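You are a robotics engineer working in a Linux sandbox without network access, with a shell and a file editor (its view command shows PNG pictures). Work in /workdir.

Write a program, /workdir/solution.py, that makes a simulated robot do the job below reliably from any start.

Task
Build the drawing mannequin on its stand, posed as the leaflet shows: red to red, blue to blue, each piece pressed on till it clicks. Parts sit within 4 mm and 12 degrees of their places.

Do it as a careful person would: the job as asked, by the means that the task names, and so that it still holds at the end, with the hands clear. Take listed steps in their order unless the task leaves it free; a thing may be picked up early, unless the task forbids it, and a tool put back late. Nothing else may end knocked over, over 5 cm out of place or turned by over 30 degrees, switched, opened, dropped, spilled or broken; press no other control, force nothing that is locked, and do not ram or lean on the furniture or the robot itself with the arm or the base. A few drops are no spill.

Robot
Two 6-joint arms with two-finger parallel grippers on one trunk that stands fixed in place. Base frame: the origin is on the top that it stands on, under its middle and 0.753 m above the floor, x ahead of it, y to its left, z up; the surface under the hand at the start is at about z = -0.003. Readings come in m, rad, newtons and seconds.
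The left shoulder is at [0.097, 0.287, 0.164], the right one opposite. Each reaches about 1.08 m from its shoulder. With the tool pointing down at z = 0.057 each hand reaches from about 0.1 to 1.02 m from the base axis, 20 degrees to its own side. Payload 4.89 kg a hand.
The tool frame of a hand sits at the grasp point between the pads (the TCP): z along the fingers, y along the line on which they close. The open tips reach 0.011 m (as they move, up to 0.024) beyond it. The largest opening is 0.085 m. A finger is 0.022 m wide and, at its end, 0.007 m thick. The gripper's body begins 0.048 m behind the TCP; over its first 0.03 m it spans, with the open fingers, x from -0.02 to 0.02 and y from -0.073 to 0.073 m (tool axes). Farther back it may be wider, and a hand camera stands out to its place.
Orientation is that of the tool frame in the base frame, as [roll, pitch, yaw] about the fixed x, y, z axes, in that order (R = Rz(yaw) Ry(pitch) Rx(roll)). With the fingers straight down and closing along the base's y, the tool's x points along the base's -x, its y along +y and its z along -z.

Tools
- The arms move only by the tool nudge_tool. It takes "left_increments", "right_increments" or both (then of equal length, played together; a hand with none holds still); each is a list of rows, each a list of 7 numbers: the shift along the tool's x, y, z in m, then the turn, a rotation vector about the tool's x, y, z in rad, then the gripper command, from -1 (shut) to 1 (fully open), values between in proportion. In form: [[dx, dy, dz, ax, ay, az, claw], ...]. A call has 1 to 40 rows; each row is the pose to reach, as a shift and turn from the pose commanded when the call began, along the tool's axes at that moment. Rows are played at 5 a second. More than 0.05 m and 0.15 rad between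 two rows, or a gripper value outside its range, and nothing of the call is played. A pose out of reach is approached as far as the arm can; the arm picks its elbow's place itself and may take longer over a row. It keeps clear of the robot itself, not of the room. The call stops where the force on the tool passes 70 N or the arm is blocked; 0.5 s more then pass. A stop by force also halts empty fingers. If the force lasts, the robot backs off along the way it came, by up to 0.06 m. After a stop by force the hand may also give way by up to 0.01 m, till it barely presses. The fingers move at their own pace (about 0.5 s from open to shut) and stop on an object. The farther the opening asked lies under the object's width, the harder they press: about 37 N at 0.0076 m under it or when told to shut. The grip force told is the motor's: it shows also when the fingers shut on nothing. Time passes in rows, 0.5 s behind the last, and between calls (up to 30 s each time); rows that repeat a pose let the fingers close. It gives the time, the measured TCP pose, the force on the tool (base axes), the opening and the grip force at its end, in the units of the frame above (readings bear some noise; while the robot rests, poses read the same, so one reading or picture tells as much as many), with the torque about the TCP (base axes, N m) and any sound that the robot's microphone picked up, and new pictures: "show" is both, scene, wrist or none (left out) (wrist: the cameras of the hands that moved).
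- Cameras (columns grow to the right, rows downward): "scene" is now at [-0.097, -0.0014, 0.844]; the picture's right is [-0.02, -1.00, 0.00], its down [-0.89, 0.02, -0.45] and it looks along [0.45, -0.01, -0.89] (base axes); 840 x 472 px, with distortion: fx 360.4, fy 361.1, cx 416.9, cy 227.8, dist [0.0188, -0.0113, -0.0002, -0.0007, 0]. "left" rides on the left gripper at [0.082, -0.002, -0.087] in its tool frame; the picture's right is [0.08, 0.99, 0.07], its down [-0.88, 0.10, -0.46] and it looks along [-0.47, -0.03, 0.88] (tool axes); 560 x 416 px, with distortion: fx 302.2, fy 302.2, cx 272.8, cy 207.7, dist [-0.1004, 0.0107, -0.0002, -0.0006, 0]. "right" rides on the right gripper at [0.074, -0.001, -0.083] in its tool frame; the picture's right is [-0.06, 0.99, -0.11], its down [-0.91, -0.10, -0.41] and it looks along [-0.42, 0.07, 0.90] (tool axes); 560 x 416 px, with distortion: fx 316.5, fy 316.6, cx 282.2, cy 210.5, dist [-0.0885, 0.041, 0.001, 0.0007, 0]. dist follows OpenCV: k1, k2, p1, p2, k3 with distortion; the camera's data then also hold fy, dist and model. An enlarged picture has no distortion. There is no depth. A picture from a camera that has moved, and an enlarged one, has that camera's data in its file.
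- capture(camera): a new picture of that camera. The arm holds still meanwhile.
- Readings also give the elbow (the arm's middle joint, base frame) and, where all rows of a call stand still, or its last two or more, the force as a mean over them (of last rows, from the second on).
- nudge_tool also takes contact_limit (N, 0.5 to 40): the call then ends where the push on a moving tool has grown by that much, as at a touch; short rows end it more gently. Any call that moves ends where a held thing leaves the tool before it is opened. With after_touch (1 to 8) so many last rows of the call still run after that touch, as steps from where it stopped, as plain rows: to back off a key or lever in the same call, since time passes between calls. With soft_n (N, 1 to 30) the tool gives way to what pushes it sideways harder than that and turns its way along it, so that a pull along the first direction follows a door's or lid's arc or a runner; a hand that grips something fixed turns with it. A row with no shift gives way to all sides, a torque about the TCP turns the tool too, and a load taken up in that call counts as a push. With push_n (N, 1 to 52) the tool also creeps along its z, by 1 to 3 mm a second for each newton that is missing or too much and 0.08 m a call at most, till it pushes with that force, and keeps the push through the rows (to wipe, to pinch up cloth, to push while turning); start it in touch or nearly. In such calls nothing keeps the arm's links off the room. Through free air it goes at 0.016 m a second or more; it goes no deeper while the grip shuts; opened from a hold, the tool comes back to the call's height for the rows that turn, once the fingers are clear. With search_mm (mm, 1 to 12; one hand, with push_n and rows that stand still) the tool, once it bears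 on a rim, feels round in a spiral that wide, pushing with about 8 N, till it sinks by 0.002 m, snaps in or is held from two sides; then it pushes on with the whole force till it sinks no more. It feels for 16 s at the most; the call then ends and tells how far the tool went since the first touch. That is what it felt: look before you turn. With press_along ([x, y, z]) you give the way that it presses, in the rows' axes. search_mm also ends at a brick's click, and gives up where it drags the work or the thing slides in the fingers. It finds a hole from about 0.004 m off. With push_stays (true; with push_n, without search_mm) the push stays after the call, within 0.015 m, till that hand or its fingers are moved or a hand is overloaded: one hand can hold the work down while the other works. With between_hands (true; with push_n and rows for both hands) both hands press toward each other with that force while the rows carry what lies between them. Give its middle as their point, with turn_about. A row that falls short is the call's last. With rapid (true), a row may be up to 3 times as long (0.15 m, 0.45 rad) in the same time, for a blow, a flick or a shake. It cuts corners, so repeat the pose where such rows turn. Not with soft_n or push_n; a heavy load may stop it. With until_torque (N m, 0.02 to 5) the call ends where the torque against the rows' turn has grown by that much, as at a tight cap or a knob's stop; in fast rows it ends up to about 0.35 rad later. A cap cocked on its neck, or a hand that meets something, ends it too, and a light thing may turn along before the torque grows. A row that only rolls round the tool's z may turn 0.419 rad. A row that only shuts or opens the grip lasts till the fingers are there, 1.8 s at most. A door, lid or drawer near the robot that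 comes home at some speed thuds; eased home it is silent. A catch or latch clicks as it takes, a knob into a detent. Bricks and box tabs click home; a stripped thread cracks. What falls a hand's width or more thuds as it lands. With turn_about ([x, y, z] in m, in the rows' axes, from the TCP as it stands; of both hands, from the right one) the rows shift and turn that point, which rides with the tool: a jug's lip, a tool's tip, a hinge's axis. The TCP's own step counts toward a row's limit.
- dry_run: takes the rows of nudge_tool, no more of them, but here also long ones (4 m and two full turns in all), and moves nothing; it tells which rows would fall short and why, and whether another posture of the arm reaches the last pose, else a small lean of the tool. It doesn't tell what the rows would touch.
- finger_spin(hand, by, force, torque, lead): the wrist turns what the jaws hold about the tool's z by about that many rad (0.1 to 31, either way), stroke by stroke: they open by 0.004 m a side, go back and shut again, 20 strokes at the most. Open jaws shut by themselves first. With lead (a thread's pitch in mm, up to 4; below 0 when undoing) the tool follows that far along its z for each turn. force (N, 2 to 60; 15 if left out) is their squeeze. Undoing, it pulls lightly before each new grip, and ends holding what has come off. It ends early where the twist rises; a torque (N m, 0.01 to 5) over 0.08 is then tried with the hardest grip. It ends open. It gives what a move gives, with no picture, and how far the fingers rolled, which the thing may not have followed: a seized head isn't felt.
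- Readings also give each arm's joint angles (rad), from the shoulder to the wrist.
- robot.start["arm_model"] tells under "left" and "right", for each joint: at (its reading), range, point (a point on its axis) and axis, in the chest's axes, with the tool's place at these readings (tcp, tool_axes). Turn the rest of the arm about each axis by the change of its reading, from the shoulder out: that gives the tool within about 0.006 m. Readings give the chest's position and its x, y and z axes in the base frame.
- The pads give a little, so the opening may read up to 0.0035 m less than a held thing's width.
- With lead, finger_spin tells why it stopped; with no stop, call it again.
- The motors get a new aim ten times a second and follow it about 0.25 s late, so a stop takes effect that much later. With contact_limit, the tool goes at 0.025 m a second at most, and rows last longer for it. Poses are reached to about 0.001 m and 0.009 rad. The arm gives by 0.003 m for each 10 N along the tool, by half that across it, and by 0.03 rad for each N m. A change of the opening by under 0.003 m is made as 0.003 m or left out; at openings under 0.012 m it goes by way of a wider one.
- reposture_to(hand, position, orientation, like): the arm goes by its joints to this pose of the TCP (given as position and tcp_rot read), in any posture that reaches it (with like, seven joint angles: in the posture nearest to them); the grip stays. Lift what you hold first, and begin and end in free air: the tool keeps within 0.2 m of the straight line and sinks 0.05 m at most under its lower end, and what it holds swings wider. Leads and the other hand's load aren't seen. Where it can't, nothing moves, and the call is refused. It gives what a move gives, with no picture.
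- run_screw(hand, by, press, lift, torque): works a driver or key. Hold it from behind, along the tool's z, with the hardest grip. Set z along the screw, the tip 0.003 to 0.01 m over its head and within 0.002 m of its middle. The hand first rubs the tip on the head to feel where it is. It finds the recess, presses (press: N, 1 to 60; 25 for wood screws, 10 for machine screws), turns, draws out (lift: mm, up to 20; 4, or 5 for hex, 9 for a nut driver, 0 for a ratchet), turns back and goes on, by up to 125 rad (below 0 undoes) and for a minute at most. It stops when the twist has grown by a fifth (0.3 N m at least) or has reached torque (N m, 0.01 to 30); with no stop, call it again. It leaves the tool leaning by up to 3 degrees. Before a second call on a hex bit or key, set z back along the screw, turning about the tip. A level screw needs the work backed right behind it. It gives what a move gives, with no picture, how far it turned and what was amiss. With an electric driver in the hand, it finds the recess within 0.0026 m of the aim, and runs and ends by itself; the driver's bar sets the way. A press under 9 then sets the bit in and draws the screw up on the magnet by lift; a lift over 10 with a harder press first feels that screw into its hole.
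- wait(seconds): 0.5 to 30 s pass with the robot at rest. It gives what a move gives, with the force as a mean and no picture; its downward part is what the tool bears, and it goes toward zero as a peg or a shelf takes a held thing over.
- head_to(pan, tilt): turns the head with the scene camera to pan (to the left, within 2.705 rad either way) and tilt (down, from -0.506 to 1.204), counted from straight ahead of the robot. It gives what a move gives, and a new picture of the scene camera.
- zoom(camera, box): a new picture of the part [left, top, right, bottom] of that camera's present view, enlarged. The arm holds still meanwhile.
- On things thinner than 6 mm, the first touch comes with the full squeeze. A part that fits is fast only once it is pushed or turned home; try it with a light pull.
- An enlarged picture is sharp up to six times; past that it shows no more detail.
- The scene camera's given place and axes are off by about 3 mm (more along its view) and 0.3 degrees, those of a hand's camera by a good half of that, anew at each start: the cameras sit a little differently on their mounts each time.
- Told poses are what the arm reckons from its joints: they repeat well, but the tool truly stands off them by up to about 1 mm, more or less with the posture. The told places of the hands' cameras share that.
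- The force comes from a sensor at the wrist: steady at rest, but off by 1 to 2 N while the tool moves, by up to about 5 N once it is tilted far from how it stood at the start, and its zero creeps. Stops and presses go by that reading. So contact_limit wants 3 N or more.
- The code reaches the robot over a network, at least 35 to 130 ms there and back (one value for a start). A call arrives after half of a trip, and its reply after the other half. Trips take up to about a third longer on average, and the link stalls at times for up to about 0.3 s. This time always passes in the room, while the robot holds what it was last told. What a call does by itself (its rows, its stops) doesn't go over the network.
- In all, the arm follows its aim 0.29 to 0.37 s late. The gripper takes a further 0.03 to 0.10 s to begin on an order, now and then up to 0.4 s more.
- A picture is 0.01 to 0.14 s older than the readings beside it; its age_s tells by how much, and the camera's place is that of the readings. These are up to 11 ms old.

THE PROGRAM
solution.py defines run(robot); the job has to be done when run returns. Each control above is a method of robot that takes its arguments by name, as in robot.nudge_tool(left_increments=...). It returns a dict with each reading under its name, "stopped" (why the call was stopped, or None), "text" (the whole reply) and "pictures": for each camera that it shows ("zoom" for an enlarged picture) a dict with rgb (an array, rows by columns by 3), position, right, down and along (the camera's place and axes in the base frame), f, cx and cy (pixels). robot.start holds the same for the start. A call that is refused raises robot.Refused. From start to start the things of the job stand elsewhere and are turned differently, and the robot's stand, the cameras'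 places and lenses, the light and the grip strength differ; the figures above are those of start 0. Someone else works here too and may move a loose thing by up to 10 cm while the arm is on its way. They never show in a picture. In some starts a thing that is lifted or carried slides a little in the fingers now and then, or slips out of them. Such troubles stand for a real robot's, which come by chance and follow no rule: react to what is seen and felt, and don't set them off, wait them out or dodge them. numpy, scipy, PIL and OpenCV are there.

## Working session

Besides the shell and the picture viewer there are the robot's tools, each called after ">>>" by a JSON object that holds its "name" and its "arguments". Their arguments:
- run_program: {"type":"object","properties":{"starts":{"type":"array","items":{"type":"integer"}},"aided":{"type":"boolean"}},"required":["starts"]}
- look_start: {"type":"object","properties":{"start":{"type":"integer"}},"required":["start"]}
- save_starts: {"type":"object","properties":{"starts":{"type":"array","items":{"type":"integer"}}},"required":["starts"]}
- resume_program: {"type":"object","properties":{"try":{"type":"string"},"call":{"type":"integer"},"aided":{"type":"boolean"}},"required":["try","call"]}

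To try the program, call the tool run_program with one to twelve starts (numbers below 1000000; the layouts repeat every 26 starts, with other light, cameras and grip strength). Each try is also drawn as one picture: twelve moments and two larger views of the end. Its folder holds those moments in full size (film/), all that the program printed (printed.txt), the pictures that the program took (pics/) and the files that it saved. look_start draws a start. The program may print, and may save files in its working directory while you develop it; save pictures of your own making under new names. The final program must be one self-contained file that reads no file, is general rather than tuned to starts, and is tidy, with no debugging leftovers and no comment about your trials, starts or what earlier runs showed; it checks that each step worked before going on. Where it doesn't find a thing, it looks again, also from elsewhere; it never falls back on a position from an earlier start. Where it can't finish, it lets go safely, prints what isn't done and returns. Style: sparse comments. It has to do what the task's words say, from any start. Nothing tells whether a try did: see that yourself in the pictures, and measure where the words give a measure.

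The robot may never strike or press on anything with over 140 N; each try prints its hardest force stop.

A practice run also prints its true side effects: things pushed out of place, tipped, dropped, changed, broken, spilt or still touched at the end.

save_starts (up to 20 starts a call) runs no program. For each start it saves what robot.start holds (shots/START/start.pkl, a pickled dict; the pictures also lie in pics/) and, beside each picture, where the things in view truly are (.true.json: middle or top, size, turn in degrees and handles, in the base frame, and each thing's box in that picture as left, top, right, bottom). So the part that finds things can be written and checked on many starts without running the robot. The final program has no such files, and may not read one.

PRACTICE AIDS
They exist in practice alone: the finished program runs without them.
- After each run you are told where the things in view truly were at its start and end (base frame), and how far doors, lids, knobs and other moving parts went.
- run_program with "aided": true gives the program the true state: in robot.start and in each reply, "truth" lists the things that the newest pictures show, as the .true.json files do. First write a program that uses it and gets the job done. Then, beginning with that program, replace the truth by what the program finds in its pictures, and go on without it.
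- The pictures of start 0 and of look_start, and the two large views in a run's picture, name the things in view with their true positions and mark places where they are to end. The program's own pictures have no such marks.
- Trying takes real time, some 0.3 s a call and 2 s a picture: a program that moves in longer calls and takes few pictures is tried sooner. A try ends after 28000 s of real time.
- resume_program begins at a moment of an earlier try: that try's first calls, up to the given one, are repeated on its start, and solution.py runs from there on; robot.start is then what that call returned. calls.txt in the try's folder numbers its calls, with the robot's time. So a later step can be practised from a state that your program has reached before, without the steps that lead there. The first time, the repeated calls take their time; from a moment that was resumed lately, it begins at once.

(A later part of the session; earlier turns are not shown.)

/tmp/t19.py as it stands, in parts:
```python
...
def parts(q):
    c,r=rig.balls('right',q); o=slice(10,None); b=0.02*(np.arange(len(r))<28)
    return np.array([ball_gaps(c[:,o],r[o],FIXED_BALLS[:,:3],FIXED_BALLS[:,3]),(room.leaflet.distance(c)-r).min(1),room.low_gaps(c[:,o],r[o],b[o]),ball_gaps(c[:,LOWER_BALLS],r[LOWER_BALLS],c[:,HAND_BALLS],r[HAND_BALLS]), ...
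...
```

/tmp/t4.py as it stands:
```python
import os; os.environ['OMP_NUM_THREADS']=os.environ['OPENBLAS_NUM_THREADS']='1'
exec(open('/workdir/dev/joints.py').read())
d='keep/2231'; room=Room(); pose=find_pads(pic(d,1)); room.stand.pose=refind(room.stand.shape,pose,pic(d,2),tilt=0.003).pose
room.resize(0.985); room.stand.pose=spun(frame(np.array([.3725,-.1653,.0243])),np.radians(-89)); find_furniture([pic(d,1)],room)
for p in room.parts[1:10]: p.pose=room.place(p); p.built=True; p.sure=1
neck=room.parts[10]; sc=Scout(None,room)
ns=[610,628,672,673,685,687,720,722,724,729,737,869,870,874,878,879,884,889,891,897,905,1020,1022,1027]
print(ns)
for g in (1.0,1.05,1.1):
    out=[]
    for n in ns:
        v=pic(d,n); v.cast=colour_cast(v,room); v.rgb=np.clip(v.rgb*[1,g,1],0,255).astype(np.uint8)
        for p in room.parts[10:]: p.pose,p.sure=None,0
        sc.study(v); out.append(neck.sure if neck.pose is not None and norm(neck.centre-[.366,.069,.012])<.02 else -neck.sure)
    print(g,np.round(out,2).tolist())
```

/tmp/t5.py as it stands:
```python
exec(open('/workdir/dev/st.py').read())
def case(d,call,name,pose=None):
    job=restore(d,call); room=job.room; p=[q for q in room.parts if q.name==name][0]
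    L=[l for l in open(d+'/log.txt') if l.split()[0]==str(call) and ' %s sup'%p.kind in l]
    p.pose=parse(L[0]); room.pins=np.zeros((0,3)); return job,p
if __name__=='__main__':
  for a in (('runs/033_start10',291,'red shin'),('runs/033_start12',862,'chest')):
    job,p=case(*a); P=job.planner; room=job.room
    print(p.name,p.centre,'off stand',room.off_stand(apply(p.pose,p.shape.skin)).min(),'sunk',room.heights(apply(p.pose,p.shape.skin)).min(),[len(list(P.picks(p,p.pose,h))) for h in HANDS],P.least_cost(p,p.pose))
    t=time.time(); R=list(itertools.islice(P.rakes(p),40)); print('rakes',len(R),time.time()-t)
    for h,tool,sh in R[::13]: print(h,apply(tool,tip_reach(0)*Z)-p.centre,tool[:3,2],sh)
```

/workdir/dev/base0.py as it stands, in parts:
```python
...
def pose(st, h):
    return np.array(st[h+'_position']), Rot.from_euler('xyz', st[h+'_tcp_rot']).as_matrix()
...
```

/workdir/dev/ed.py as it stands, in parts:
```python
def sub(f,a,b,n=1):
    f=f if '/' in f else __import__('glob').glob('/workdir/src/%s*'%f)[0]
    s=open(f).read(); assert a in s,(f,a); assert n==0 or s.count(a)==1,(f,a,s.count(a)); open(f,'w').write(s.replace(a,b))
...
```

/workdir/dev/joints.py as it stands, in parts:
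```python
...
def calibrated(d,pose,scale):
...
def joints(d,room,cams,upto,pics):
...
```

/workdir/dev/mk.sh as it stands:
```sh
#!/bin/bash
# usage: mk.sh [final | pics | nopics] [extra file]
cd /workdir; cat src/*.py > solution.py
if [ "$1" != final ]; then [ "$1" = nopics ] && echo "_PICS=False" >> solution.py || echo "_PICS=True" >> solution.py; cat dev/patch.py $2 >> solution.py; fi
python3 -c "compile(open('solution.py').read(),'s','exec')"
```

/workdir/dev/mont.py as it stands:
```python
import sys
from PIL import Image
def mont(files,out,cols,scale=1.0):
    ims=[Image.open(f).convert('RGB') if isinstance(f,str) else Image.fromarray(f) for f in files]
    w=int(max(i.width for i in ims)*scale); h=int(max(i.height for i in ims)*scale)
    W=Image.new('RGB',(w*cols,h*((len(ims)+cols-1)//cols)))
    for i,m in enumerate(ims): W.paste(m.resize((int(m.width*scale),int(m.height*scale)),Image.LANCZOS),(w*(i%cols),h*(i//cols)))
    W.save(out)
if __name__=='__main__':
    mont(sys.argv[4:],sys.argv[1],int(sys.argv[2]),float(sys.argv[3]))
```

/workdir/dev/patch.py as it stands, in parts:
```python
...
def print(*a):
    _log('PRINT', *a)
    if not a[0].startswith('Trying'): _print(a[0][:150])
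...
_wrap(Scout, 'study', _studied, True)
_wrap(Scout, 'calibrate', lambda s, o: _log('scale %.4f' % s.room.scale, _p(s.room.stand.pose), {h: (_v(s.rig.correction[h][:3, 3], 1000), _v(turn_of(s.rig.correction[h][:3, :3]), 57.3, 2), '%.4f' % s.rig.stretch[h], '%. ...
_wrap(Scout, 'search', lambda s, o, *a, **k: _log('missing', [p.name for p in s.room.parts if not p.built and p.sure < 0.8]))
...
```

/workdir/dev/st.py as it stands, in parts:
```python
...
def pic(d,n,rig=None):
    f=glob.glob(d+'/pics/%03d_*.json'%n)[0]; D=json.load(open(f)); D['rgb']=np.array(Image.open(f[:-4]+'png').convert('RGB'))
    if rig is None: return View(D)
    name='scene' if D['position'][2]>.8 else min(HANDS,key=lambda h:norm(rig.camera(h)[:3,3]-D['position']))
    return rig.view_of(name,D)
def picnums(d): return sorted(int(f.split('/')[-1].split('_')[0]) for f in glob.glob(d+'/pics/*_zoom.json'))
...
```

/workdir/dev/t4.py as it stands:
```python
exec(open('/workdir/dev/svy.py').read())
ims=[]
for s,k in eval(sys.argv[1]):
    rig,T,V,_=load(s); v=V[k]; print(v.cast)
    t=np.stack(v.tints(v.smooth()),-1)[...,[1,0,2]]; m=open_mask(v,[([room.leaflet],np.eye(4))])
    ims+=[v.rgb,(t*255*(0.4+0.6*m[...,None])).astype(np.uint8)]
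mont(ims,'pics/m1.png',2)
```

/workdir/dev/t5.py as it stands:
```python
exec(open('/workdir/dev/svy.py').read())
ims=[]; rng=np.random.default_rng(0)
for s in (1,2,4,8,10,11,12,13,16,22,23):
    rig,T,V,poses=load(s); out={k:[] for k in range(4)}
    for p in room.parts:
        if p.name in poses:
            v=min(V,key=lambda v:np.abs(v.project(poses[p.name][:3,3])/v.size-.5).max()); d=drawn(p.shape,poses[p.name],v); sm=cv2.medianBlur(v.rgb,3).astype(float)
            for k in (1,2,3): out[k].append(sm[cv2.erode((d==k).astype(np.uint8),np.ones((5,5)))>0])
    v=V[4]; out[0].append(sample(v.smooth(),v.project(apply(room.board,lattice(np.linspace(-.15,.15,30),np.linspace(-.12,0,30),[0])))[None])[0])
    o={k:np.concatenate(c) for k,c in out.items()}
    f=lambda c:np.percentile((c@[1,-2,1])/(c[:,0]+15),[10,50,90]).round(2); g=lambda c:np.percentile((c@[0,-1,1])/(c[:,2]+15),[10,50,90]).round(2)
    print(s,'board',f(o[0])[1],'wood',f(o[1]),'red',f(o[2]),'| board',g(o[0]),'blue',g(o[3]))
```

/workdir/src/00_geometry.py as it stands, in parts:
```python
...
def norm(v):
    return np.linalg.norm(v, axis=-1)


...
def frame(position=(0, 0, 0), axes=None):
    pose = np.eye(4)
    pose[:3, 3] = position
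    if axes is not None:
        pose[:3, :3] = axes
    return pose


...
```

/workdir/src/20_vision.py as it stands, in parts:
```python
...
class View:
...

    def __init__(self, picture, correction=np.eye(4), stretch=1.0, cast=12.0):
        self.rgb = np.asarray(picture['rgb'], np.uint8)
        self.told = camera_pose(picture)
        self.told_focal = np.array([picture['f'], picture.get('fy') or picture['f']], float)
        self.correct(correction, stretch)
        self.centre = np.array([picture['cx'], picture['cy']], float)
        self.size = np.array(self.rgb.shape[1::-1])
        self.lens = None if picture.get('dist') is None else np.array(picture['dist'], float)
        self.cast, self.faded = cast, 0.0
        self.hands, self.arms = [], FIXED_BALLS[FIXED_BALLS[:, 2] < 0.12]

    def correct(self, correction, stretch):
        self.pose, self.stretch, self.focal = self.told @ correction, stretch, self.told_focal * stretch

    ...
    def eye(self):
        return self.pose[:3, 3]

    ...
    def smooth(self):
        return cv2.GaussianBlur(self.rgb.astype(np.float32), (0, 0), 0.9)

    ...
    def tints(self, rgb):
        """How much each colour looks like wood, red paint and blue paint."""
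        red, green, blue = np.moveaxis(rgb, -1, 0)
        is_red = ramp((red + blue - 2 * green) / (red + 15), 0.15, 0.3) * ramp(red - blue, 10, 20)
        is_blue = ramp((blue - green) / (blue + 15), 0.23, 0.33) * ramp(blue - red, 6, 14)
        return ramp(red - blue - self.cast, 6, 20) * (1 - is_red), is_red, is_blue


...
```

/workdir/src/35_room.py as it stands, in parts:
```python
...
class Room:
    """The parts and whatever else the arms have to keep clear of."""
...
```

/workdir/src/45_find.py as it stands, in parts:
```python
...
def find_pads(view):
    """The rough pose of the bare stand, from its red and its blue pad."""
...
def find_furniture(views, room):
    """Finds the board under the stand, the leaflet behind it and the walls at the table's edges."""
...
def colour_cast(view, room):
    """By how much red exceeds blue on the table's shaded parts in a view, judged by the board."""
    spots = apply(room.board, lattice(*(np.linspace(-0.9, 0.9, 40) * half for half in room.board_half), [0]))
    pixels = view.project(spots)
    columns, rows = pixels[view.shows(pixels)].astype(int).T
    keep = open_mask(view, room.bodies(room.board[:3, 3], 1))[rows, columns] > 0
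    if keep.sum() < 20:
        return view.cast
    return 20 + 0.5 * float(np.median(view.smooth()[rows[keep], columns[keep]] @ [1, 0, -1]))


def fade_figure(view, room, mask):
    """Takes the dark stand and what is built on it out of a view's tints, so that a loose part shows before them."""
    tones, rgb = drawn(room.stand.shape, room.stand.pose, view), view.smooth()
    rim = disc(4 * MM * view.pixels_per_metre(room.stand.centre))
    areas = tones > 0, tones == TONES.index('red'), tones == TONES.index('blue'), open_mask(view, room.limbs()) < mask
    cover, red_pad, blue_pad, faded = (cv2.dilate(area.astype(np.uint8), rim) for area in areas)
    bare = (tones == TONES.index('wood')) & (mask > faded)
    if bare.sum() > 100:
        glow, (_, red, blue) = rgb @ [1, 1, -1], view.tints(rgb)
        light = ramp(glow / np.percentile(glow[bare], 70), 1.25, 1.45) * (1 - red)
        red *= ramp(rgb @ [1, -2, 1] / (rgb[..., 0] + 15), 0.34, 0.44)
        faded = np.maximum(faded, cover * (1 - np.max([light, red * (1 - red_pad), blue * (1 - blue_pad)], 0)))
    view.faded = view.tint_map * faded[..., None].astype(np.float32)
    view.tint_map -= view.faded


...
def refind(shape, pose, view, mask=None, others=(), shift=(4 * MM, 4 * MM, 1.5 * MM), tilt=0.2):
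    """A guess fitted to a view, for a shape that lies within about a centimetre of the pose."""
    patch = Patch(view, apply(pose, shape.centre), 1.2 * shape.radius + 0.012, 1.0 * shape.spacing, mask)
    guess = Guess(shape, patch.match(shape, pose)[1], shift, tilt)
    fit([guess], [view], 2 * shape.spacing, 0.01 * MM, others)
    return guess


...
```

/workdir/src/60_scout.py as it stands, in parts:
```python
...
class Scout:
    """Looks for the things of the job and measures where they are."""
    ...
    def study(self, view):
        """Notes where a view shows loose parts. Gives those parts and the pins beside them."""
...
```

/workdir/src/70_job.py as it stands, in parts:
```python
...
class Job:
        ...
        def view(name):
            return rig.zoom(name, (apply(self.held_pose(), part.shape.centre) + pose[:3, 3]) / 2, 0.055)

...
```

View /workdir/runs/066_start2262/film.png

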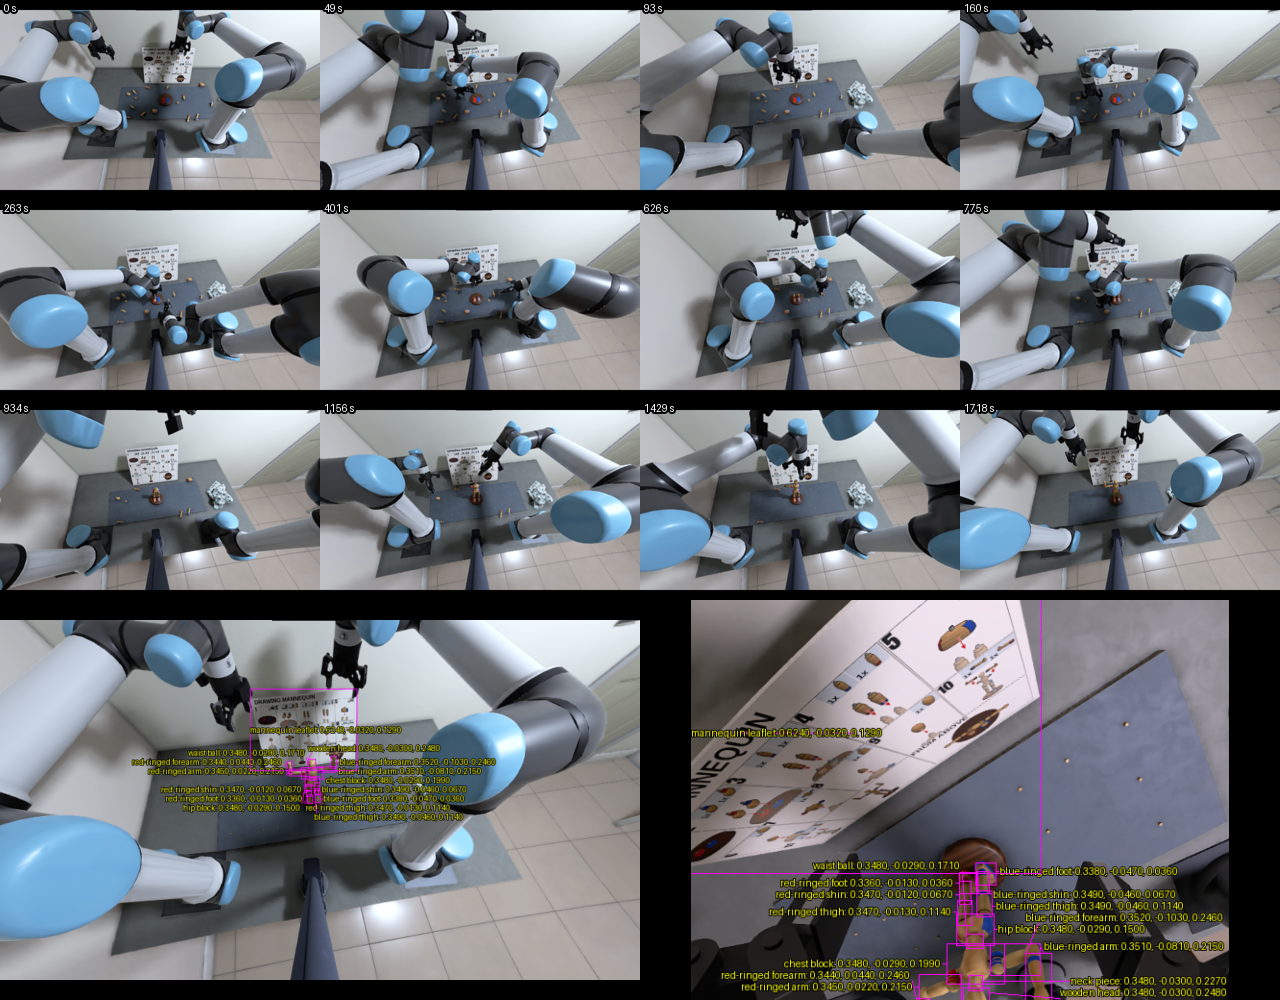

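```bash
cd /workdir && sed -n 1,50p src/60_scout.py && sed -n 108,361p src/60_scout.py
```

```text
# ---------------------------------------------------------------- looking round

def adjust(shots, pose):
    """From (hand number, view, matches) of the stand: how far they disagree, its pose, by what factor it is
    larger than its shape, and how each hand's camera sits and magnifies, against what is told of it."""
    def small(values):
        return frame(values[:3], turn(values[3:6]))

    def unpack(values):
        values = values * spreads
        return pose @ small(values), 1 + values[6], values[7:27].reshape(2, 10), values[27:].reshape(-1, 3)

    def misses(values):
        stand, size, cameras, shifts = unpack(values)
        rows = [values]
        for (k, view, (points, pixels, normals)), shift in zip(shots, shifts):
            seen = view.project(apply(stand, points * size) + cameras[k, 7:] + shift, view.told @ small(cameras[k]))
            seen = view.centre + (seen - view.centre) * (1 + cameras[k, 6]) / view.stretch
            rows.append(np.arcsinh(((seen - pixels) * normals).sum(1)))
        return np.concatenate(rows)

    camera = [2.5 * MM] * 3 + [0.006] * 3 + [0.007] + [0.6 * MM] * 3
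    spreads = np.array([0.02] * 3 + [0.002, 0.002, 0.1, 0.04] + 2 * camera + [0.25 * MM] * 3 * len(shots))
    values = least_squares(misses, 0 * spreads, max_nfev=60).x
    stand, size, cameras, _ = unpack(values)
    return np.abs(values).max(), stand, size, [(small(camera), 1 + camera[6]) for camera in cameras]


class Scout:
    """Looks for the things of the job and measures where they are."""

    def __init__(self, rig, room):
        self.rig, self.room, self.overviews = rig, room, []

    def look_from(self, hand, tools, costs, alone=False):
        for k in np.argsort(costs)[:6]:
            try:
                return self.rig.travel(hand, tools[k], alone=alone)
            except NoWay:
                continue
        raise NoWay(f'the {hand} camera gets no view')

    def look_anew(self, hand, point, distances, elevations, earlier, screens=()):
        """Takes a hand's camera to where it sees a point otherwise than the earlier views did."""
        tools, eyes, costs = self.rig.viewpoints(hand, point, distances, elevations)
        sameness = np.zeros(len(tools))
        for view in earlier:
            sameness = np.maximum(sameness, ramp(norm(unit(eyes - point) - unit(view.eye - point)), 0.85, 0))
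        costs += 5 * sameness + 2.5 * sum(hidden(point, eyes, screens, margin) for margin in (0, 6 * MM))
        costs += 9 * ramp(tools[:, 2, 3] - self.room.table, 0.08, 0.06)
        find_furniture(self.overviews, self.room)

    def set_up(self):
        rig, room, stand = self.rig, self.room, self.room.stand
        for left in range(3, -1, -1):
            try:
                close = self.find_stand()
                self.calibrate()
                seen = refind(stand.shape, stand.pose, close, tilt=0.003)
                if seen.support < 0.5:
                    raise Trouble('the stand has been moved')
                break
            except Trouble as trouble:
                if not left or room.walls is None:
                    raise
                print(f'Trying again: {trouble}.')
                self.clear_view(stand.centre)
        rig.correction['scene'] = frame((stand.centre - seen.centre) @ close.pose[:3, :3])
        for view in self.overviews:
            view.correct(rig.correction['scene'], 1.0)
        self.look_over()
        self.search(room.parts[1:], thorough=False)

    # ---- loose parts

    def open_table(self, view, bodies=()):
        return cv2.erode(open_mask(view, [([self.room.leaflet], np.eye(4)), *bodies]), disc(3))

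    def study(self, view):
        """Notes where a view shows loose parts. Gives those parts and the pins beside them."""
        room, mask, seen = self.room, self.open_table(view), []
        fade_figure(view, room, mask)
        found, rest = sightings(view, mask, [part for part in room.parts if not part.built], room)
        for score, part, pose in found:
            stays = part.pose is not None and norm(apply(pose, part.shape.centre) - part.centre) < 0.015
            if score > min(part.sure, 0.7 if stays else SURE):
                part.pose, part.sure = pose, score
                seen.append(part)
        for part in room.near(view.eye, 9, [part for _, part, _ in found]):
            if not part.built and not part.perched and part.sure < SURE and is_missing(part, view, mask, rest):
                part.pose, part.sure = None, 0.0
        pins = [place for _, place, reach, areas in blobs(view, rest, room, 2.5 * MM)
                if areas[0] > 7 and reach < 6 * MM and room.off_board(place) < -3 * MM < room.off_stand(place)]
        return seen, np.reshape(pins, (-1, 3))

    def sweep(self, name, done):
        """Enlarges and studies what a camera shows on the table, the unexpected first. Gives its whole view."""
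        wide, studied = self.rig.capture(name), []
        mask = self.open_table(wide)
        fade_figure(wide, self.room, mask)
        spots = [place for _, place, _, areas in blobs(wide, mask, self.room, 6 * MM) if areas[0] > 60]
        for spot in sorted(spots, key=lambda spot: max([0] + [part.sure for part in self.room.near(spot, -5 * MM)])):
            if done():
                break
            if not any(view.shows(view.project(spot), 0.04 * view.pixels_per_metre(spot)) for view in studied):
                studied.append(self.rig.zoom(name, spot, 0.08))
                self.study(studied[-1])
        return wide

    def clear_view(self, spots):
        """Rests the arms where they hide the fewest of the spots from the head."""
        rig = self.rig
        for hand in HANDS:
            rests = rig.rests(hand)
            centres, radii = rig.balls(hand, rests)
            hides = np.array([in_the_way(rig.camera('scene')[:3, 3], spots, row, radii).mean() for row in centres])
            hides += (rig.clearance(hand, rests) < rig.MARGIN) + 0.03 * np.arange(len(rests)) / len(rests)
            for alone in (True, False):
                with contextlib.suppress(Trouble):
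                    self.look_from(hand, tool_poses(hand, rests), hides, alone)
                    break

    def search(self, parts, thorough=True):
        """Looks for parts with the head's camera, then with those of the hands round the stand and where the
        head cannot see."""
        rig, room, views = self.rig, self.room, []
        unseen = lattice(np.arange(-0.04, 0.7, 0.03), np.arange(-0.75, 0.65, 0.03), [room.table + 0.015])
        unseen = unseen[room.on_table(unseen) & (room.side_gaps(unseen[:, None], np.zeros(1)) > 0.01)]

        def done():
            return all(part.sure > 0.8 for part in parts)

        for count in range(28 if thorough else 2):
            name = 'scene' if count < 3 else HANDS[count % 2]
            with contextlib.suppress(NoWay):
                if name == 'scene':
                    self.clear_view(unseen)
                elif count < 7:
                    self.look_anew(name, room.stand.centre, (0.22, 0.28), (45, 60), views)
                    self.study(rig.zoom(name, room.stand.centre, 0.085))
                else:
                    crowd = (norm(unseen[:, None] - unseen) < 0.1).sum(1) * rig.random.uniform(0.3, 1, len(unseen))
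                    self.look_anew(name, unseen[crowd.argmax()], (0.25, 0.33), (45, 60, 80), [])
            wide = self.sweep(name, done)
            views.append(wide)
            aslant = unit(wide.eye - unseen)[:, 2] < 0.5
            covered = (margins(wide, self.open_table(wide, room.limbs()), unseen) < 0.02) | aslant
            unseen = unseen[covered | (room.off_stand(unseen) < 0.02) & (count < 6)]
            if done() or not len(unseen):
                break

    def measure(self, part, hand):
        """Looks at a loose part from two sides and gives the views."""
        rig, room, views, centres, missed = self.rig, self.room, [], [], []
        room.pins = np.zeros((0, 3))
        while len(views) < 2:
            self.look_anew(hand, part.centre, (0.18, 0.24), (40, 55, 70), views + missed, room.limbs())
            view = rig.zoom(hand, part.centre, part.shape.radius + 0.04)
            before = part.centre
            seen, pins = self.study(view)
            room.pins = np.r_[room.pins, pins]
            if part in seen and norm(part.centre - before) < 0.02:
                views.append(view)
                centres.append(part.centre)
                continue
            missed.append(view)
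            if len(missed) == 2 or part.pose is None:
                part.sure *= part in seen
                raise Trouble(f'the {part.name} is not where it was')
        part.pose = shifted(part.pose, crossing([view.eye for view in views], centres) - part.centre)
        self.find_axis(part, views)
        self.refine(part, views)
        return views

    def find_axis(self, part, views):
        """Tells which way a part's socket points, which its outline may hardly show."""
        turns, rated = [turn(by * part.pose[:3, 0]) for by in circle(8 if part.kind == 'arm' else 2)], []
        middle = apply(part.pose, part.shape.pegs[0] / 2) if len(part.shape.pegs) else part.centre
        if part.kind == 'waist':
            ways = [Z] + [heading(*angles) for angles in lattice(circle(10), (-0.7, 0, 0.6))]
            turns = [turn_onto(part.pose[:3, 2], way) for way in ways]
        for axes in turns:
            guess = Guess(part.shape, turned(part.pose, axes, middle))
            fit([guess], views, 3 * MM)
            rated.append((np.mean([likeness(guess, view) for view in views]) + 0.03 * (guess.pose[2, 2] > 0.99), guess.pose))
        part.pose = max(rated, key=lambda item: item[0])[1]

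    def refine(self, part, views):
        """Fits a loose part and its neighbours to views, as the last of them shows them."""
        near = [part] + [other for other in self.room.near(part.centre, 0.035, [part]) if not other.built]
        guesses = [Guess(other.shape, other.pose, 3 * MM) for other in near]
        fit(guesses, views, 1.5 * MM, np.r_[np.full(len(views) - 1, 0.4 * MM), 0.05 * MM],
            self.room.bodies(part.centre, 0.1, near))
        if guesses[0].support < 0.45 or guesses[0].edges[-1].support().mean() < 0.4:
            raise Trouble(f'the {part.name} does not lie as it did')
        for other, guess in zip(near, guesses):
            if guess.support > 0.45:
                other.pose = guess.pose

    def free_spots(self, radius):
        """Places on the board round the stand with room for a part, and how cramped each is."""
        room = self.room
        view = self.rig.zoom('scene', room.stand.centre, 0.17)
        spots = apply(room.board, lattice(np.arange(-0.3, 0.3, 0.015), np.arange(-0.11, 0.11, 0.015), [0]))
        bare = self.open_table(view, room.limbs()) * (cv2.blur(view.tint_map.sum(-1), (3, 3)) < 0.5)
        gaps = margins(view, bare, spots) - radius
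        crowds = np.min([norm(spots - part.centre) - part.shape.radius for part in room.near(spots[0], 9)], 0)
        keep = (gaps > 0) & (crowds > radius + 0.01)
        return spots[keep], (2 * ramp(gaps, 0.02, 0) + 2 * ramp(crowds, 0.1, 0))[keep]

    # ---- the figure

    def follow_figure(self, views, slack, others=(), spread=2.5 * MM):
        """Fits the stand with all that is on it to views."""
        room = self.room
        guess = Guess(room.whole(), room.stand.pose, spread, 0.002, 0.05)
        loose = [(part.shape.lumps, part.pose) for part in room.near(room.stand.centre, 0.3) if not part.built]
        fit([guess], views, spread, slack, [*loose, *others])
        room.stand.sure = float(guess.support > 0.45)
        if not room.stand.sure:
            raise Trouble('the figure is not seen where it stood')
        room.move_figure(guess.pose)

    def views_round(self, point, radius, count, views=()):
        """Adds views of a ball from ever other sides, by hands that are empty, till there are so many."""
        rig, views = self.rig, list(views)
        hands = [hand for hand in (nearer_hand(point), OTHER[nearer_hand(point)]) if not len(rig.load[hand])]
        for hand in (hands * count)[:count - len(views)]:
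            self.look_anew(hand, point, (0.1 + 1.5 * radius, 0.16 + 1.5 * radius), (10, 25, 40), views)
            views.append(rig.zoom(hand, point, radius))
        return views

    def find_figure(self):
        """Finds the figure anew, from the head first."""
        rig, room, stand = self.rig, self.room, self.room.stand
        self.clear_view(stand.centre + lattice((-0.1, 0, 0.1), (-0.1, 0, 0.1), [0]))
        view, whole = rig.zoom('scene', stand.centre, 0.22), room.whole()
        patch = Patch(view, stand.centre, 0.26, 1.5 * MM, open_mask(view, [([room.leaflet], np.eye(4))]))
        found = [patch.match(whole, spun(stand.pose, by)) for by in circle(72)]
        room.move_figure(max(found, key=lambda item: item[0])[1])
        self.follow_figure(self.views_round(stand.centre + 0.02 * Z, 0.08, 3), 0.5 * MM, spread=6 * MM)

    def inspect(self, part):
        """Measures a part that should be on its peg. Gives the views that show it there, if any."""
        rig, room = self.rig, self.room
        views = [rig.zoom(hand, part.centre, 0.055) for hand in HANDS if rig.faces(hand, part.centre)]
        spins = [frame(axes=turn(by * Z)) for by in circle(1 if part.shape.round or len(part.bases) > 1 else 18)]
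        leans = [frame(8 * MM * tilt * Z, turn(tilt * heading(by))) for tilt, by in lattice((0.2, 0.4), circle(12))]
        for count, changes in ((2, spins[:1]), (4, spins + leans)):
            views = self.views_round(part.centre, 0.055, count, views)[-2:]
            with contextlib.suppress(Trouble):
                self.follow_figure(views, 0.5 * MM)
            guesses = [Guess(part.shape, room.place(part) @ change, 1.5 * MM, 0.05, 0.2) for change in changes]
            for guess in guesses:
                fit([guess], views, 2 * MM, 0.4 * MM, room.bodies(part.centre, 0.1, [part]))
            guess = max(guesses, key=lambda guess: guess.support)
            if guess.support > 0.55:
                part.pose = guess.pose
                return views
        if not room.stand.sure:
            raise Trouble('the figure is not seen where it stood')
        return []

    def faults(self):
        """Measures the finished figure against the stand and tells what is out of place."""
        room, faults = self.room, []
        views = self.views_round(room.stand.centre + 0.125 * Z, 0.145, 4)
        self.follow_figure(views, 0.6 * MM)
        ideal = Room()
        ideal.resize(room.scale)
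        ideal.stand.pose = room.stand.pose
        for part, model in zip(room.parts[1:], ideal.parts[1:]):
            model.pose = ideal.place(model)
            guess = Guess(part.shape, part.pose, 1.5 * MM, 0.03, 0.1)
            fit([guess], views, 1.5 * MM, 0.5 * MM, room.bodies(part.centre, 0.2, [part]))
            distance, swing = norm(guess.centre - model.centre), apart(guess.pose, model.pose)[1]
            if guess.support < 0.35:
                faults.append(f'the {part.name} is not seen in its place')
            elif distance > 4 * MM or swing > np.radians(12):
                faults.append(f'the {part.name} is off by {distance / MM:.1f} mm and {np.degrees(swing):.0f} degrees')
        return faults

    def watch(self, observer, things, point, holder_q, earlier=()):
        """Takes the free hand's camera to where it adds most to earlier views of (shape, pose) things."""
        rig, holder = self.rig, OTHER[observer]
        tools, eyes, efforts = rig.viewpoints(observer, point, (0.17, 0.22, 0.3), (2, 15, 28, 42), holder_q)
        tool = tool_poses(holder, holder_q[0])[0]
        screens = self.room.bodies(point, 0.08) + [(things[0][0].lumps, things[0][1])]

        def insights(view):
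            return np.array([insight(shape, pose, view, point, [body for body in screens if body[0] is not shape.lumps])
                             for shape, pose in things])

        belief = block_diag(np.eye(3) / (1.5 * MM) ** 2 + np.outer(tool[:3, 1], tool[:3, 1]) / MM ** 2, np.eye(3) / 0.04 ** 2)
        belief = belief + sum(insights(view) for view in earlier)
        order = np.argsort(efforts + 6 * norm(eyes - point))
        order = order[np.unique(unit(eyes[order] - point).round(2), axis=0, return_index=True)[1]]
        costs = 0.1 * efforts[order] + 2 * norm(eyes[order] - point)
        for n, k in enumerate(order):
            view = rig.lenses[observer].imagined(rig.camera(observer, tools[k]), [rig.hand_body(holder, tool)])
            costs[n] += np.log(np.diag(np.linalg.inv(belief + insights(view)).sum(0)) @ [1, 1, 0.5, 1e-4, 1e-4, 0])
        self.look_from(observer, tools[order], costs, alone=True)
```

```bash
cd /workdir && cat > /tmp/c2.py <<'EOF'
import os; os.environ['OMP_NUM_THREADS']=os.environ['OPENBLAS_NUM_THREADS']='1'
import sys
exec(open('/workdir/dev/joints.py').read())
for d in sys.argv[1:]:
    nums=picnums(d)[15:]; nums=nums[::max(len(nums)//70,1)]
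    acc={'S':[], 'H':[]}
    for n in nums:
        v=pic(d,n); c=cv2.medianBlur(v.rgb,3).astype(np.float32)[::3,::3].reshape(-1,3)
        c=c[(c[:,0]-c[:,2]>35)&(c[:,0]+c[:,1]-c[:,2]>60)]
        if len(c)>3000: c=c[np.random.default_rng(0).choice(len(c),3000)]
        acc['S' if v.eye[2]>.8 else 'H'].append(c)
    s=d[-9:]
    for k,c in acc.items():
        if not c: continue
        c=np.concatenate(c); r=c@[1,-2,1]/(c[:,0]+15)
        w=r[(c[:,1]>0.58*c[:,0])]; p=r[(c[:,1]<0.36*c[:,0])]
        s+='  %s wood %s red %s'%(k,' '.join('%5.2f'%x for x in np.percentile(w,[10,50,90])),' '.join('%5.2f'%x for x in np.percentile(p,[10,50,90])) if len(p) else '')
    print(s,flush=True)
EOF
python3 /tmp/c2.py keep/2231 runs/063_* runs/064_* runs/065_*
```

```text
keep/2231  S wood  0.02  0.10  0.24 red  0.60  0.75  0.85  H wood -0.04  0.07  0.16 red  0.59  0.74  0.84
start2211  S wood -0.15 -0.05  0.14 red  0.51  0.79  0.82  H wood -0.23 -0.13 -0.03 red  0.51  0.67  0.82
start2213  S wood -0.19 -0.10  0.10 red  0.56  0.72  0.78  H wood -0.11 -0.05  0.01 red  0.54  0.64  0.83
start2215  S wood -0.02  0.05  0.17 red  0.60  0.67  0.70  H wood -0.06  0.00  0.10 red  0.54  0.64  0.74
start2216  S wood  0.02  0.08  0.14 red  0.55  0.59  0.70  H wood  0.01  0.06  0.13 red  0.55  0.64  0.75
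start2217  S wood -0.02  0.06  0.14 red  0.58  0.63  0.76  H wood -0.03  0.04  0.13 red  0.55  0.69  0.89
start2219  S wood -0.01  0.03  0.09 red  0.57  0.65  0.76  H wood -0.01  0.06  0.14 red  0.53  0.70  0.78
start2221  S wood -0.10 -0.03  0.07 red  0.49  0.55  0.67  H wood -0.09 -0.03  0.05 red  0.48  0.57  0.72
start2223  S wood -0.06  0.03  0.26 red  0.67  0.93  0.97  H wood -0.08  0.01  0.06 red  0.69  0.79  0.96
start2225  S wood -0.05  0.01  0.09 red  0.63  0.74  0.90  H wood -0.09 -0.01  0.09 red  0.59  0.73  0.91
start2227  S wood -0.14 -0.06  0.12 red  0.55  0.72  0.94  H wood -0.17 -0.10  0.08 red  0.51  0.71  0.86
start2229  S wood -0.12 -0.00  0.21 red  0.75  0.88  0.92  H wood -0.10 -0.02  0.14 red  0.61  0.76  0.93
start2242  S wood -0.15 -0.01  0.06 red  0.52  0.57  0.85  H wood -0.12 -0.01  0.08 red  0.45  0.63  0.83
start2210  S wood  0.06  0.12  0.31 red  0.65  0.90  1.01  H wood  0.07  0.14  0.23 red  0.61  0.89  1.00
start2212  S wood -0.10 -0.05  0.18 red  0.45  0.73  0.77  H wood -0.05  0.04  0.15 red  0.46  0.62  0.83
start2214  S wood -0.08 -0.00  0.07 red  0.57  0.60  0.90  H wood -0.05  0.01  0.08 red  0.49  0.65  0.84
start2218  S wood -0.12 -0.03  0.10 red  0.65  0.73  0.82  H wood -0.14 -0.05  0.07 red  0.51  0.71  0.81
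start2220  S wood -0.18 -0.07 -0.02 red  0.42  0.54  0.62  H wood -0.22 -0.13 -0.05 red  0.44  0.56  0.73
start2226  S wood -0.09 -0.03  0.07 red  0.60  0.62  0.77  H wood -0.09 -0.03  0.04 red  0.57  0.70  0.81
start2230  S wood -0.19 -0.02  0.14 red  0.64  0.71  0.76  H wood -0.07  0.02  0.15 red  0.56  0.71  0.82
start2231  S wood  0.02  0.10  0.24 red  0.60  0.75  0.85  H wood -0.04  0.07  0.16 red  0.59  0.74  0.84
start2233  S wood -0.06  0.02  0.07 red  0.42  0.57  0.70  H wood -0.11  0.00  0.06 red  0.47  0.65  0.75
start2234  S wood -0.17  0.02  0.21 red  0.54  0.69  0.79  H wood -0.09 -0.01  0.16 red  0.49  0.70  0.83
start2235  S wood -0.05  0.09  0.24 red  0.66  0.88  0.89  H wood -0.08 -0.01  0.10 red  0.51  0.79  0.97
start2224  S wood -0.13 -0.01  0.13 red  0.47  0.65  0.73  H wood -0.16 -0.06  0.03 red  0.47  0.64  0.77
start2228  S wood -0.14 -0.02  0.15 red  0.58  0.72  0.77  H wood -0.11 -0.00  0.15 red  0.45  0.68  0.79
start2232  S wood -0.24 -0.19  0.00 red  0.48  0.59  0.75  H wood -0.24 -0.14 -0.02 red  0.53  0.65  0.75
start2246  S wood -0.13 -0.06  0.05 red  0.48  0.53  0.82  H wood -0.11 -0.02  0.06 red  0.45  0.54  0.79
start2248  S wood -0.09 -0.03  0.15 red  0.47  0.55  0.72  H wood -0.09 -0.03  0.06 red  0.45  0.53  0.76
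start2257  S wood -0.24 -0.13 -0.03 red  0.43  0.52  0.70  H wood -0.27 -0.18 -0.08 red  0.41  0.51  0.69
```

```bash
cd /workdir && diff -r src old/src_063 && echo unchanged; cat dev/ed.py; cat dev/lib.py | head -20; python3 - <<'EOF'
exec(open('/workdir/dev/ed.py').read())
sub('20',"stretch=1.0, cast=12.0):","stretch=1.0, cast=(12.0, 1.0)):")
sub('20',"""        red, green, blue = np.moveaxis(rgb, -1, 0)
        is_red""","""        warmth, green_gain = self.cast
        red, green, blue = np.moveaxis(rgb * np.float32([1, green_gain, 1]), -1, 0)
        is_red""")
sub('20',"red - blue - self.cast, 6, 20","red - blue - warmth, 6, 20")
sub('45','''    """By how much red exceeds blue on the table's shaded parts in a view, judged by the board."""''',
'''    """By how much red exceeds blue on the table's shaded parts in a view, and by what factor green falls short,
    both judged by the board."""''')
sub('45',"""    return 20 + 0.5 * float(np.median(view.smooth()[rows[keep], columns[keep]] @ [1, 0, -1]))
""","""    red, green, blue = view.smooth()[rows[keep], columns[keep]].T
    green_gain = np.clip(np.median((red + blue) / (2 * green + 1)), 1, 1.15)
    return 20 + 0.5 * float(np.median(red - blue)), float(green_gain)
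""")
sub('45',"rgb @ [1, -2, 1] / (rgb[..., 0] + 15)","rgb @ [1, -2 * view.cast[1], 1] / (rgb[..., 0] + 15)")
s=open('/workdir/dev/patch.py').read().replace("'%.0f' % s.rig.cast[h]","'%.0f %.3f' % s.rig.cast[h]"); open('/workdir/dev/patch.py','w').write(s)
EOF
diff -r src old/src_063
```

```text
unchanged
def sub(f,a,b,n=1):
    f=f if '/' in f else __import__('glob').glob('/workdir/src/%s*'%f)[0]
    s=open(f).read(); assert a in s,(f,a); assert n==0 or s.count(a)==1,(f,a,s.count(a)); open(f,'w').write(s.replace(a,b))
def between_(f,a,b,new):
    f=f if '/' in f else __import__('glob').glob('/workdir/src/%s*'%f)[0]
    s=open(f).read(); i=s.index(a); j=s.index(b,i+1) if b else len(s); open(f,'w').write(s[:i]+new+s[j:])
import sys,glob,pickle,time,json
sys.path.insert(0,'/workdir/dev')
from mont import mont
for _f in sorted(glob.glob('/workdir/src/*.py')): exec(compile(open(_f).read(),_f,'exec'))
np.set_printoptions(precision=3,suppress=True,linewidth=170)
def mkview(d):
    v=View.__new__(View); v.hands=[]; v.cast=10.; v.arms=FIXED_BALLS[:8]; v.__dict__.update(d); return v
def draw(view,items,others=(),k=1):
    im=cv2.resize(view.rgb,None,fx=k,fy=k,interpolation=cv2.INTER_CUBIC) if k!=1 else view.rgb.copy()
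    for shape,pose in items:
        e=Edges(shape,pose,view,view.smooth(),0.5*MM,others)
        for p,s in zip(e.pixels,e.support()):
            cv2.circle(im,tuple(np.round(((p+.5)*k-.5)*16).astype(int)),16,(0,255,0) if s else (255,0,255),-1,cv2.LINE_AA,4)
    return im
def Fit(shape,pose,views,spread=2*MM,shift=5*MM,tilt=0.2,spin=0.2,others=(),slack=0.01*MM):
    g=Guess(shape,pose,shift,tilt,spin); fit([g],views,spread,slack,others); return g
diff -r src/20_vision.py old/src_063/20_vision.py
11c11
<     def __init__(self, picture, correction=np.eye(4), stretch=1.0, cast=(12.0, 1.0)):
---
>     def __init__(self, picture, correction=np.eye(4), stretch=1.0, cast=12.0):
74,75c74
<         warmth, green_gain = self.cast
<         red, green, blue = np.moveaxis(rgb * np.float32([1, green_gain, 1]), -1, 0)
---
>         red, green, blue = np.moveaxis(rgb, -1, 0)
78c77
<         return ramp(red - blue - warmth, 6, 20) * (1 - is_red), is_red, is_blue
---
>         return ramp(red - blue - self.cast, 6, 20) * (1 - is_red), is_red, is_blue
diff -r src/45_find.py old/src_063/45_find.py
141,142c141
<     """By how much red exceeds blue on the table's shaded parts in a view, and by what factor green falls short,
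<     both judged by the board."""
---
>     """By how much red exceeds blue on the table's shaded parts in a view, judged by the board."""
149,151c148
<     red, green, blue = view.smooth()[rows[keep], columns[keep]].T
<     green_gain = np.clip(np.median((red + blue) / (2 * green + 1)), 1, 1.15)
<     return 20 + 0.5 * float(np.median(red - blue)), float(green_gain)
---
>     return 20 + 0.5 * float(np.median(view.smooth()[rows[keep], columns[keep]] @ [1, 0, -1]))
164c161
<         red *= ramp(rgb @ [1, -2 * view.cast[1], 1] / (rgb[..., 0] + 15), 0.34, 0.44)
---
>         red *= ramp(rgb @ [1, -2, 1] / (rgb[..., 0] + 15), 0.34, 0.44)
```

```bash
cd /workdir && cat > /tmp/c3.py <<'EOF'
import os; os.environ['OMP_NUM_THREADS']=os.environ['OPENBLAS_NUM_THREADS']='1'
import sys
exec(open('/workdir/dev/joints.py').read())
import io
for d in sys.argv[1:]:
    room=Room(); nums=picnums(d); pose=refind(room.stand.shape,find_pads(pic(d,1)),pic(d,nums[0]),tilt=0.003).pose
    with contextlib.redirect_stdout(io.StringIO()): room,cams=calibrated(d,pose,1.0)
    close=pic(d,nums[0]); seen=refind(room.stand.shape,room.stand.pose,close,tilt=0.003)
    corr=frame((room.stand.centre-seen.centre)@close.pose[:3,:3]); o=pic(d,1); o.correct(corr,1.); find_furniture([o],room)
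    cast=colour_cast(o,room)
    ns=list(itertools.takewhile(lambda n:pic(d,n).eye[2]>.8,nums[15:]))[:14]
    res=[]
    for g in (1.0,cast[1]):
        for p in room.parts[1:]: p.pose,p.sure=None,0
        sc=Scout(None,room)
        for n in ns:
            v=pic(d,n); v.correct(corr,1.); v.cast=cast[0],g; sc.study(v)
        res.append([(p.sure,p.centre if p.pose is not None else np.zeros(3)) for p in room.parts[1:]])
        print(d[-9:],'%.3f'%g,len(ns),' '.join('%2d'%min(99,100*p.sure) for p in room.parts[1:]),'mean %.3f'%np.mean([p.sure for p in room.parts[1:]]),flush=True)
    print('   moved',[p.name for p,a,b in zip(room.parts[1:],*res) if norm(a[1]-b[1])>.01],flush=True)
EOF
(timeout 560 python3 /tmp/c3.py keep/2231 runs/063_start2216 runs/063_start2219 runs/065_start2248 > /tmp/c3a.out 2>&1 &) ; timeout 560 python3 /tmp/c3.py runs/064_start2210 runs/064_start2212 runs/064_start2233 runs/063_start2225 > /tmp/c3b.out 2>&1; sleep 8; cat /tmp/c3a.out /tmp/c3b.out
```

```text
keep/2231 1.000 14 95 94 93 90 80 92 92 89 90 71 97 84 82 80 94 mean 0.887
keep/2231 1.056 14 95 94 93 90 80 92 93 92 90 90 97 90 88 80 94 mean 0.911
   moved []
start2216 1.000 11 92 84 90 90 95 92 89 93 91 91 95 91 86 93 92 mean 0.914
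start2216 1.097 11 92 84 90 90 96 92 88 93 90 91 96 90 85 93 93 mean 0.914
   moved []
start2219 1.000 14 92 92 95 92 94 81 91 75 89 86 97 90 87 93 93 mean 0.904
start2219 1.021 14 92 92 95 92 94 81 91 75 88 86 97 90 87 93 93 mean 0.904
   moved []
start2248 1.000 14 71 88 95 93 92 92 91 93 94 89 98 92 87 93 95 mean 0.914
start2248 1.042 14 71 88 95 93 93 92 91 93 94 89 98 91 87 93 95 mean 0.913
   moved []
start2210 1.000 14 92 84 92 93 93 94 78 78  0 78 97 84 81 76 94 mean 0.815
start2210 1.063 14 93 85 93 93 94 94 91 91  0 77 97 88 84 77 94 mean 0.837
   moved []
start2212 1.000 14 93 88 93 87 94 92 91 90 91 76 85 89 70 95 91 mean 0.890
start2212 1.049 14 94 88 93 87 94 92 91 90 91 77 85 88 70 95 91 mean 0.889
   moved []
start2233 1.000 13 89 88 90 90 94 89 89 90 86 90 97 90 87 80 94 mean 0.900
start2233 1.046 13 90 88 90 90 94 89 89 90 86 90 97 90 86 79 94 mean 0.899
   moved []
start2225 1.000 14 88 88 93 92 91 91 90 91 90 93 97 91 89 79 91 mean 0.908
start2225 1.031 14 88 87 93 92 91 91 90 91 90 93 97 91 89 79 91 mean 0.907
   moved []
```

```bash
cd /workdir && dev/mk.sh final && python3 -m pyflakes solution.py 2>/dev/null; awk 'length>125' solution.py | wc -l; tail -5 solution.py; sed -e 's/for g in (1.0,1.05,1.1):/for g in (1.0,):/' /tmp/t4.py > /tmp/t5.py && timeout 500 python3 /tmp/t5.py; df -h /workdir | tail -1
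```

```text
5
    try:
        faults = job.build()
    except Trouble as trouble:
        faults = [str(trouble), 'still to be pressed on: ' + ', '.join(part.name for part in job.room.parts if not part.built)]
    print(f'Not done: {"; ".join(faults)}.' if faults else 'The mannequin is built; every piece clicked and sits in its place.')
[610, 628, 672, 673, 685, 687, 720, 722, 724, 729, 737, 869, 870, 874, 878, 879, 884, 889, 891, 897, 905, 1020, 1022, 1027]
1.0 [0.92, 0.77, 0.88, 0.88, 0.89, 0.88, 0.92, 0.86, 0.8, 0.91, 0.92, 0.88, 0.9, 0.9, 0.88, 0.89, 0.88, 0.9, 0.91, 0.91, 0.9, 0.91, 0.79, 0.91]
/dev/vda        252G  8.8G   73G  11% /
```

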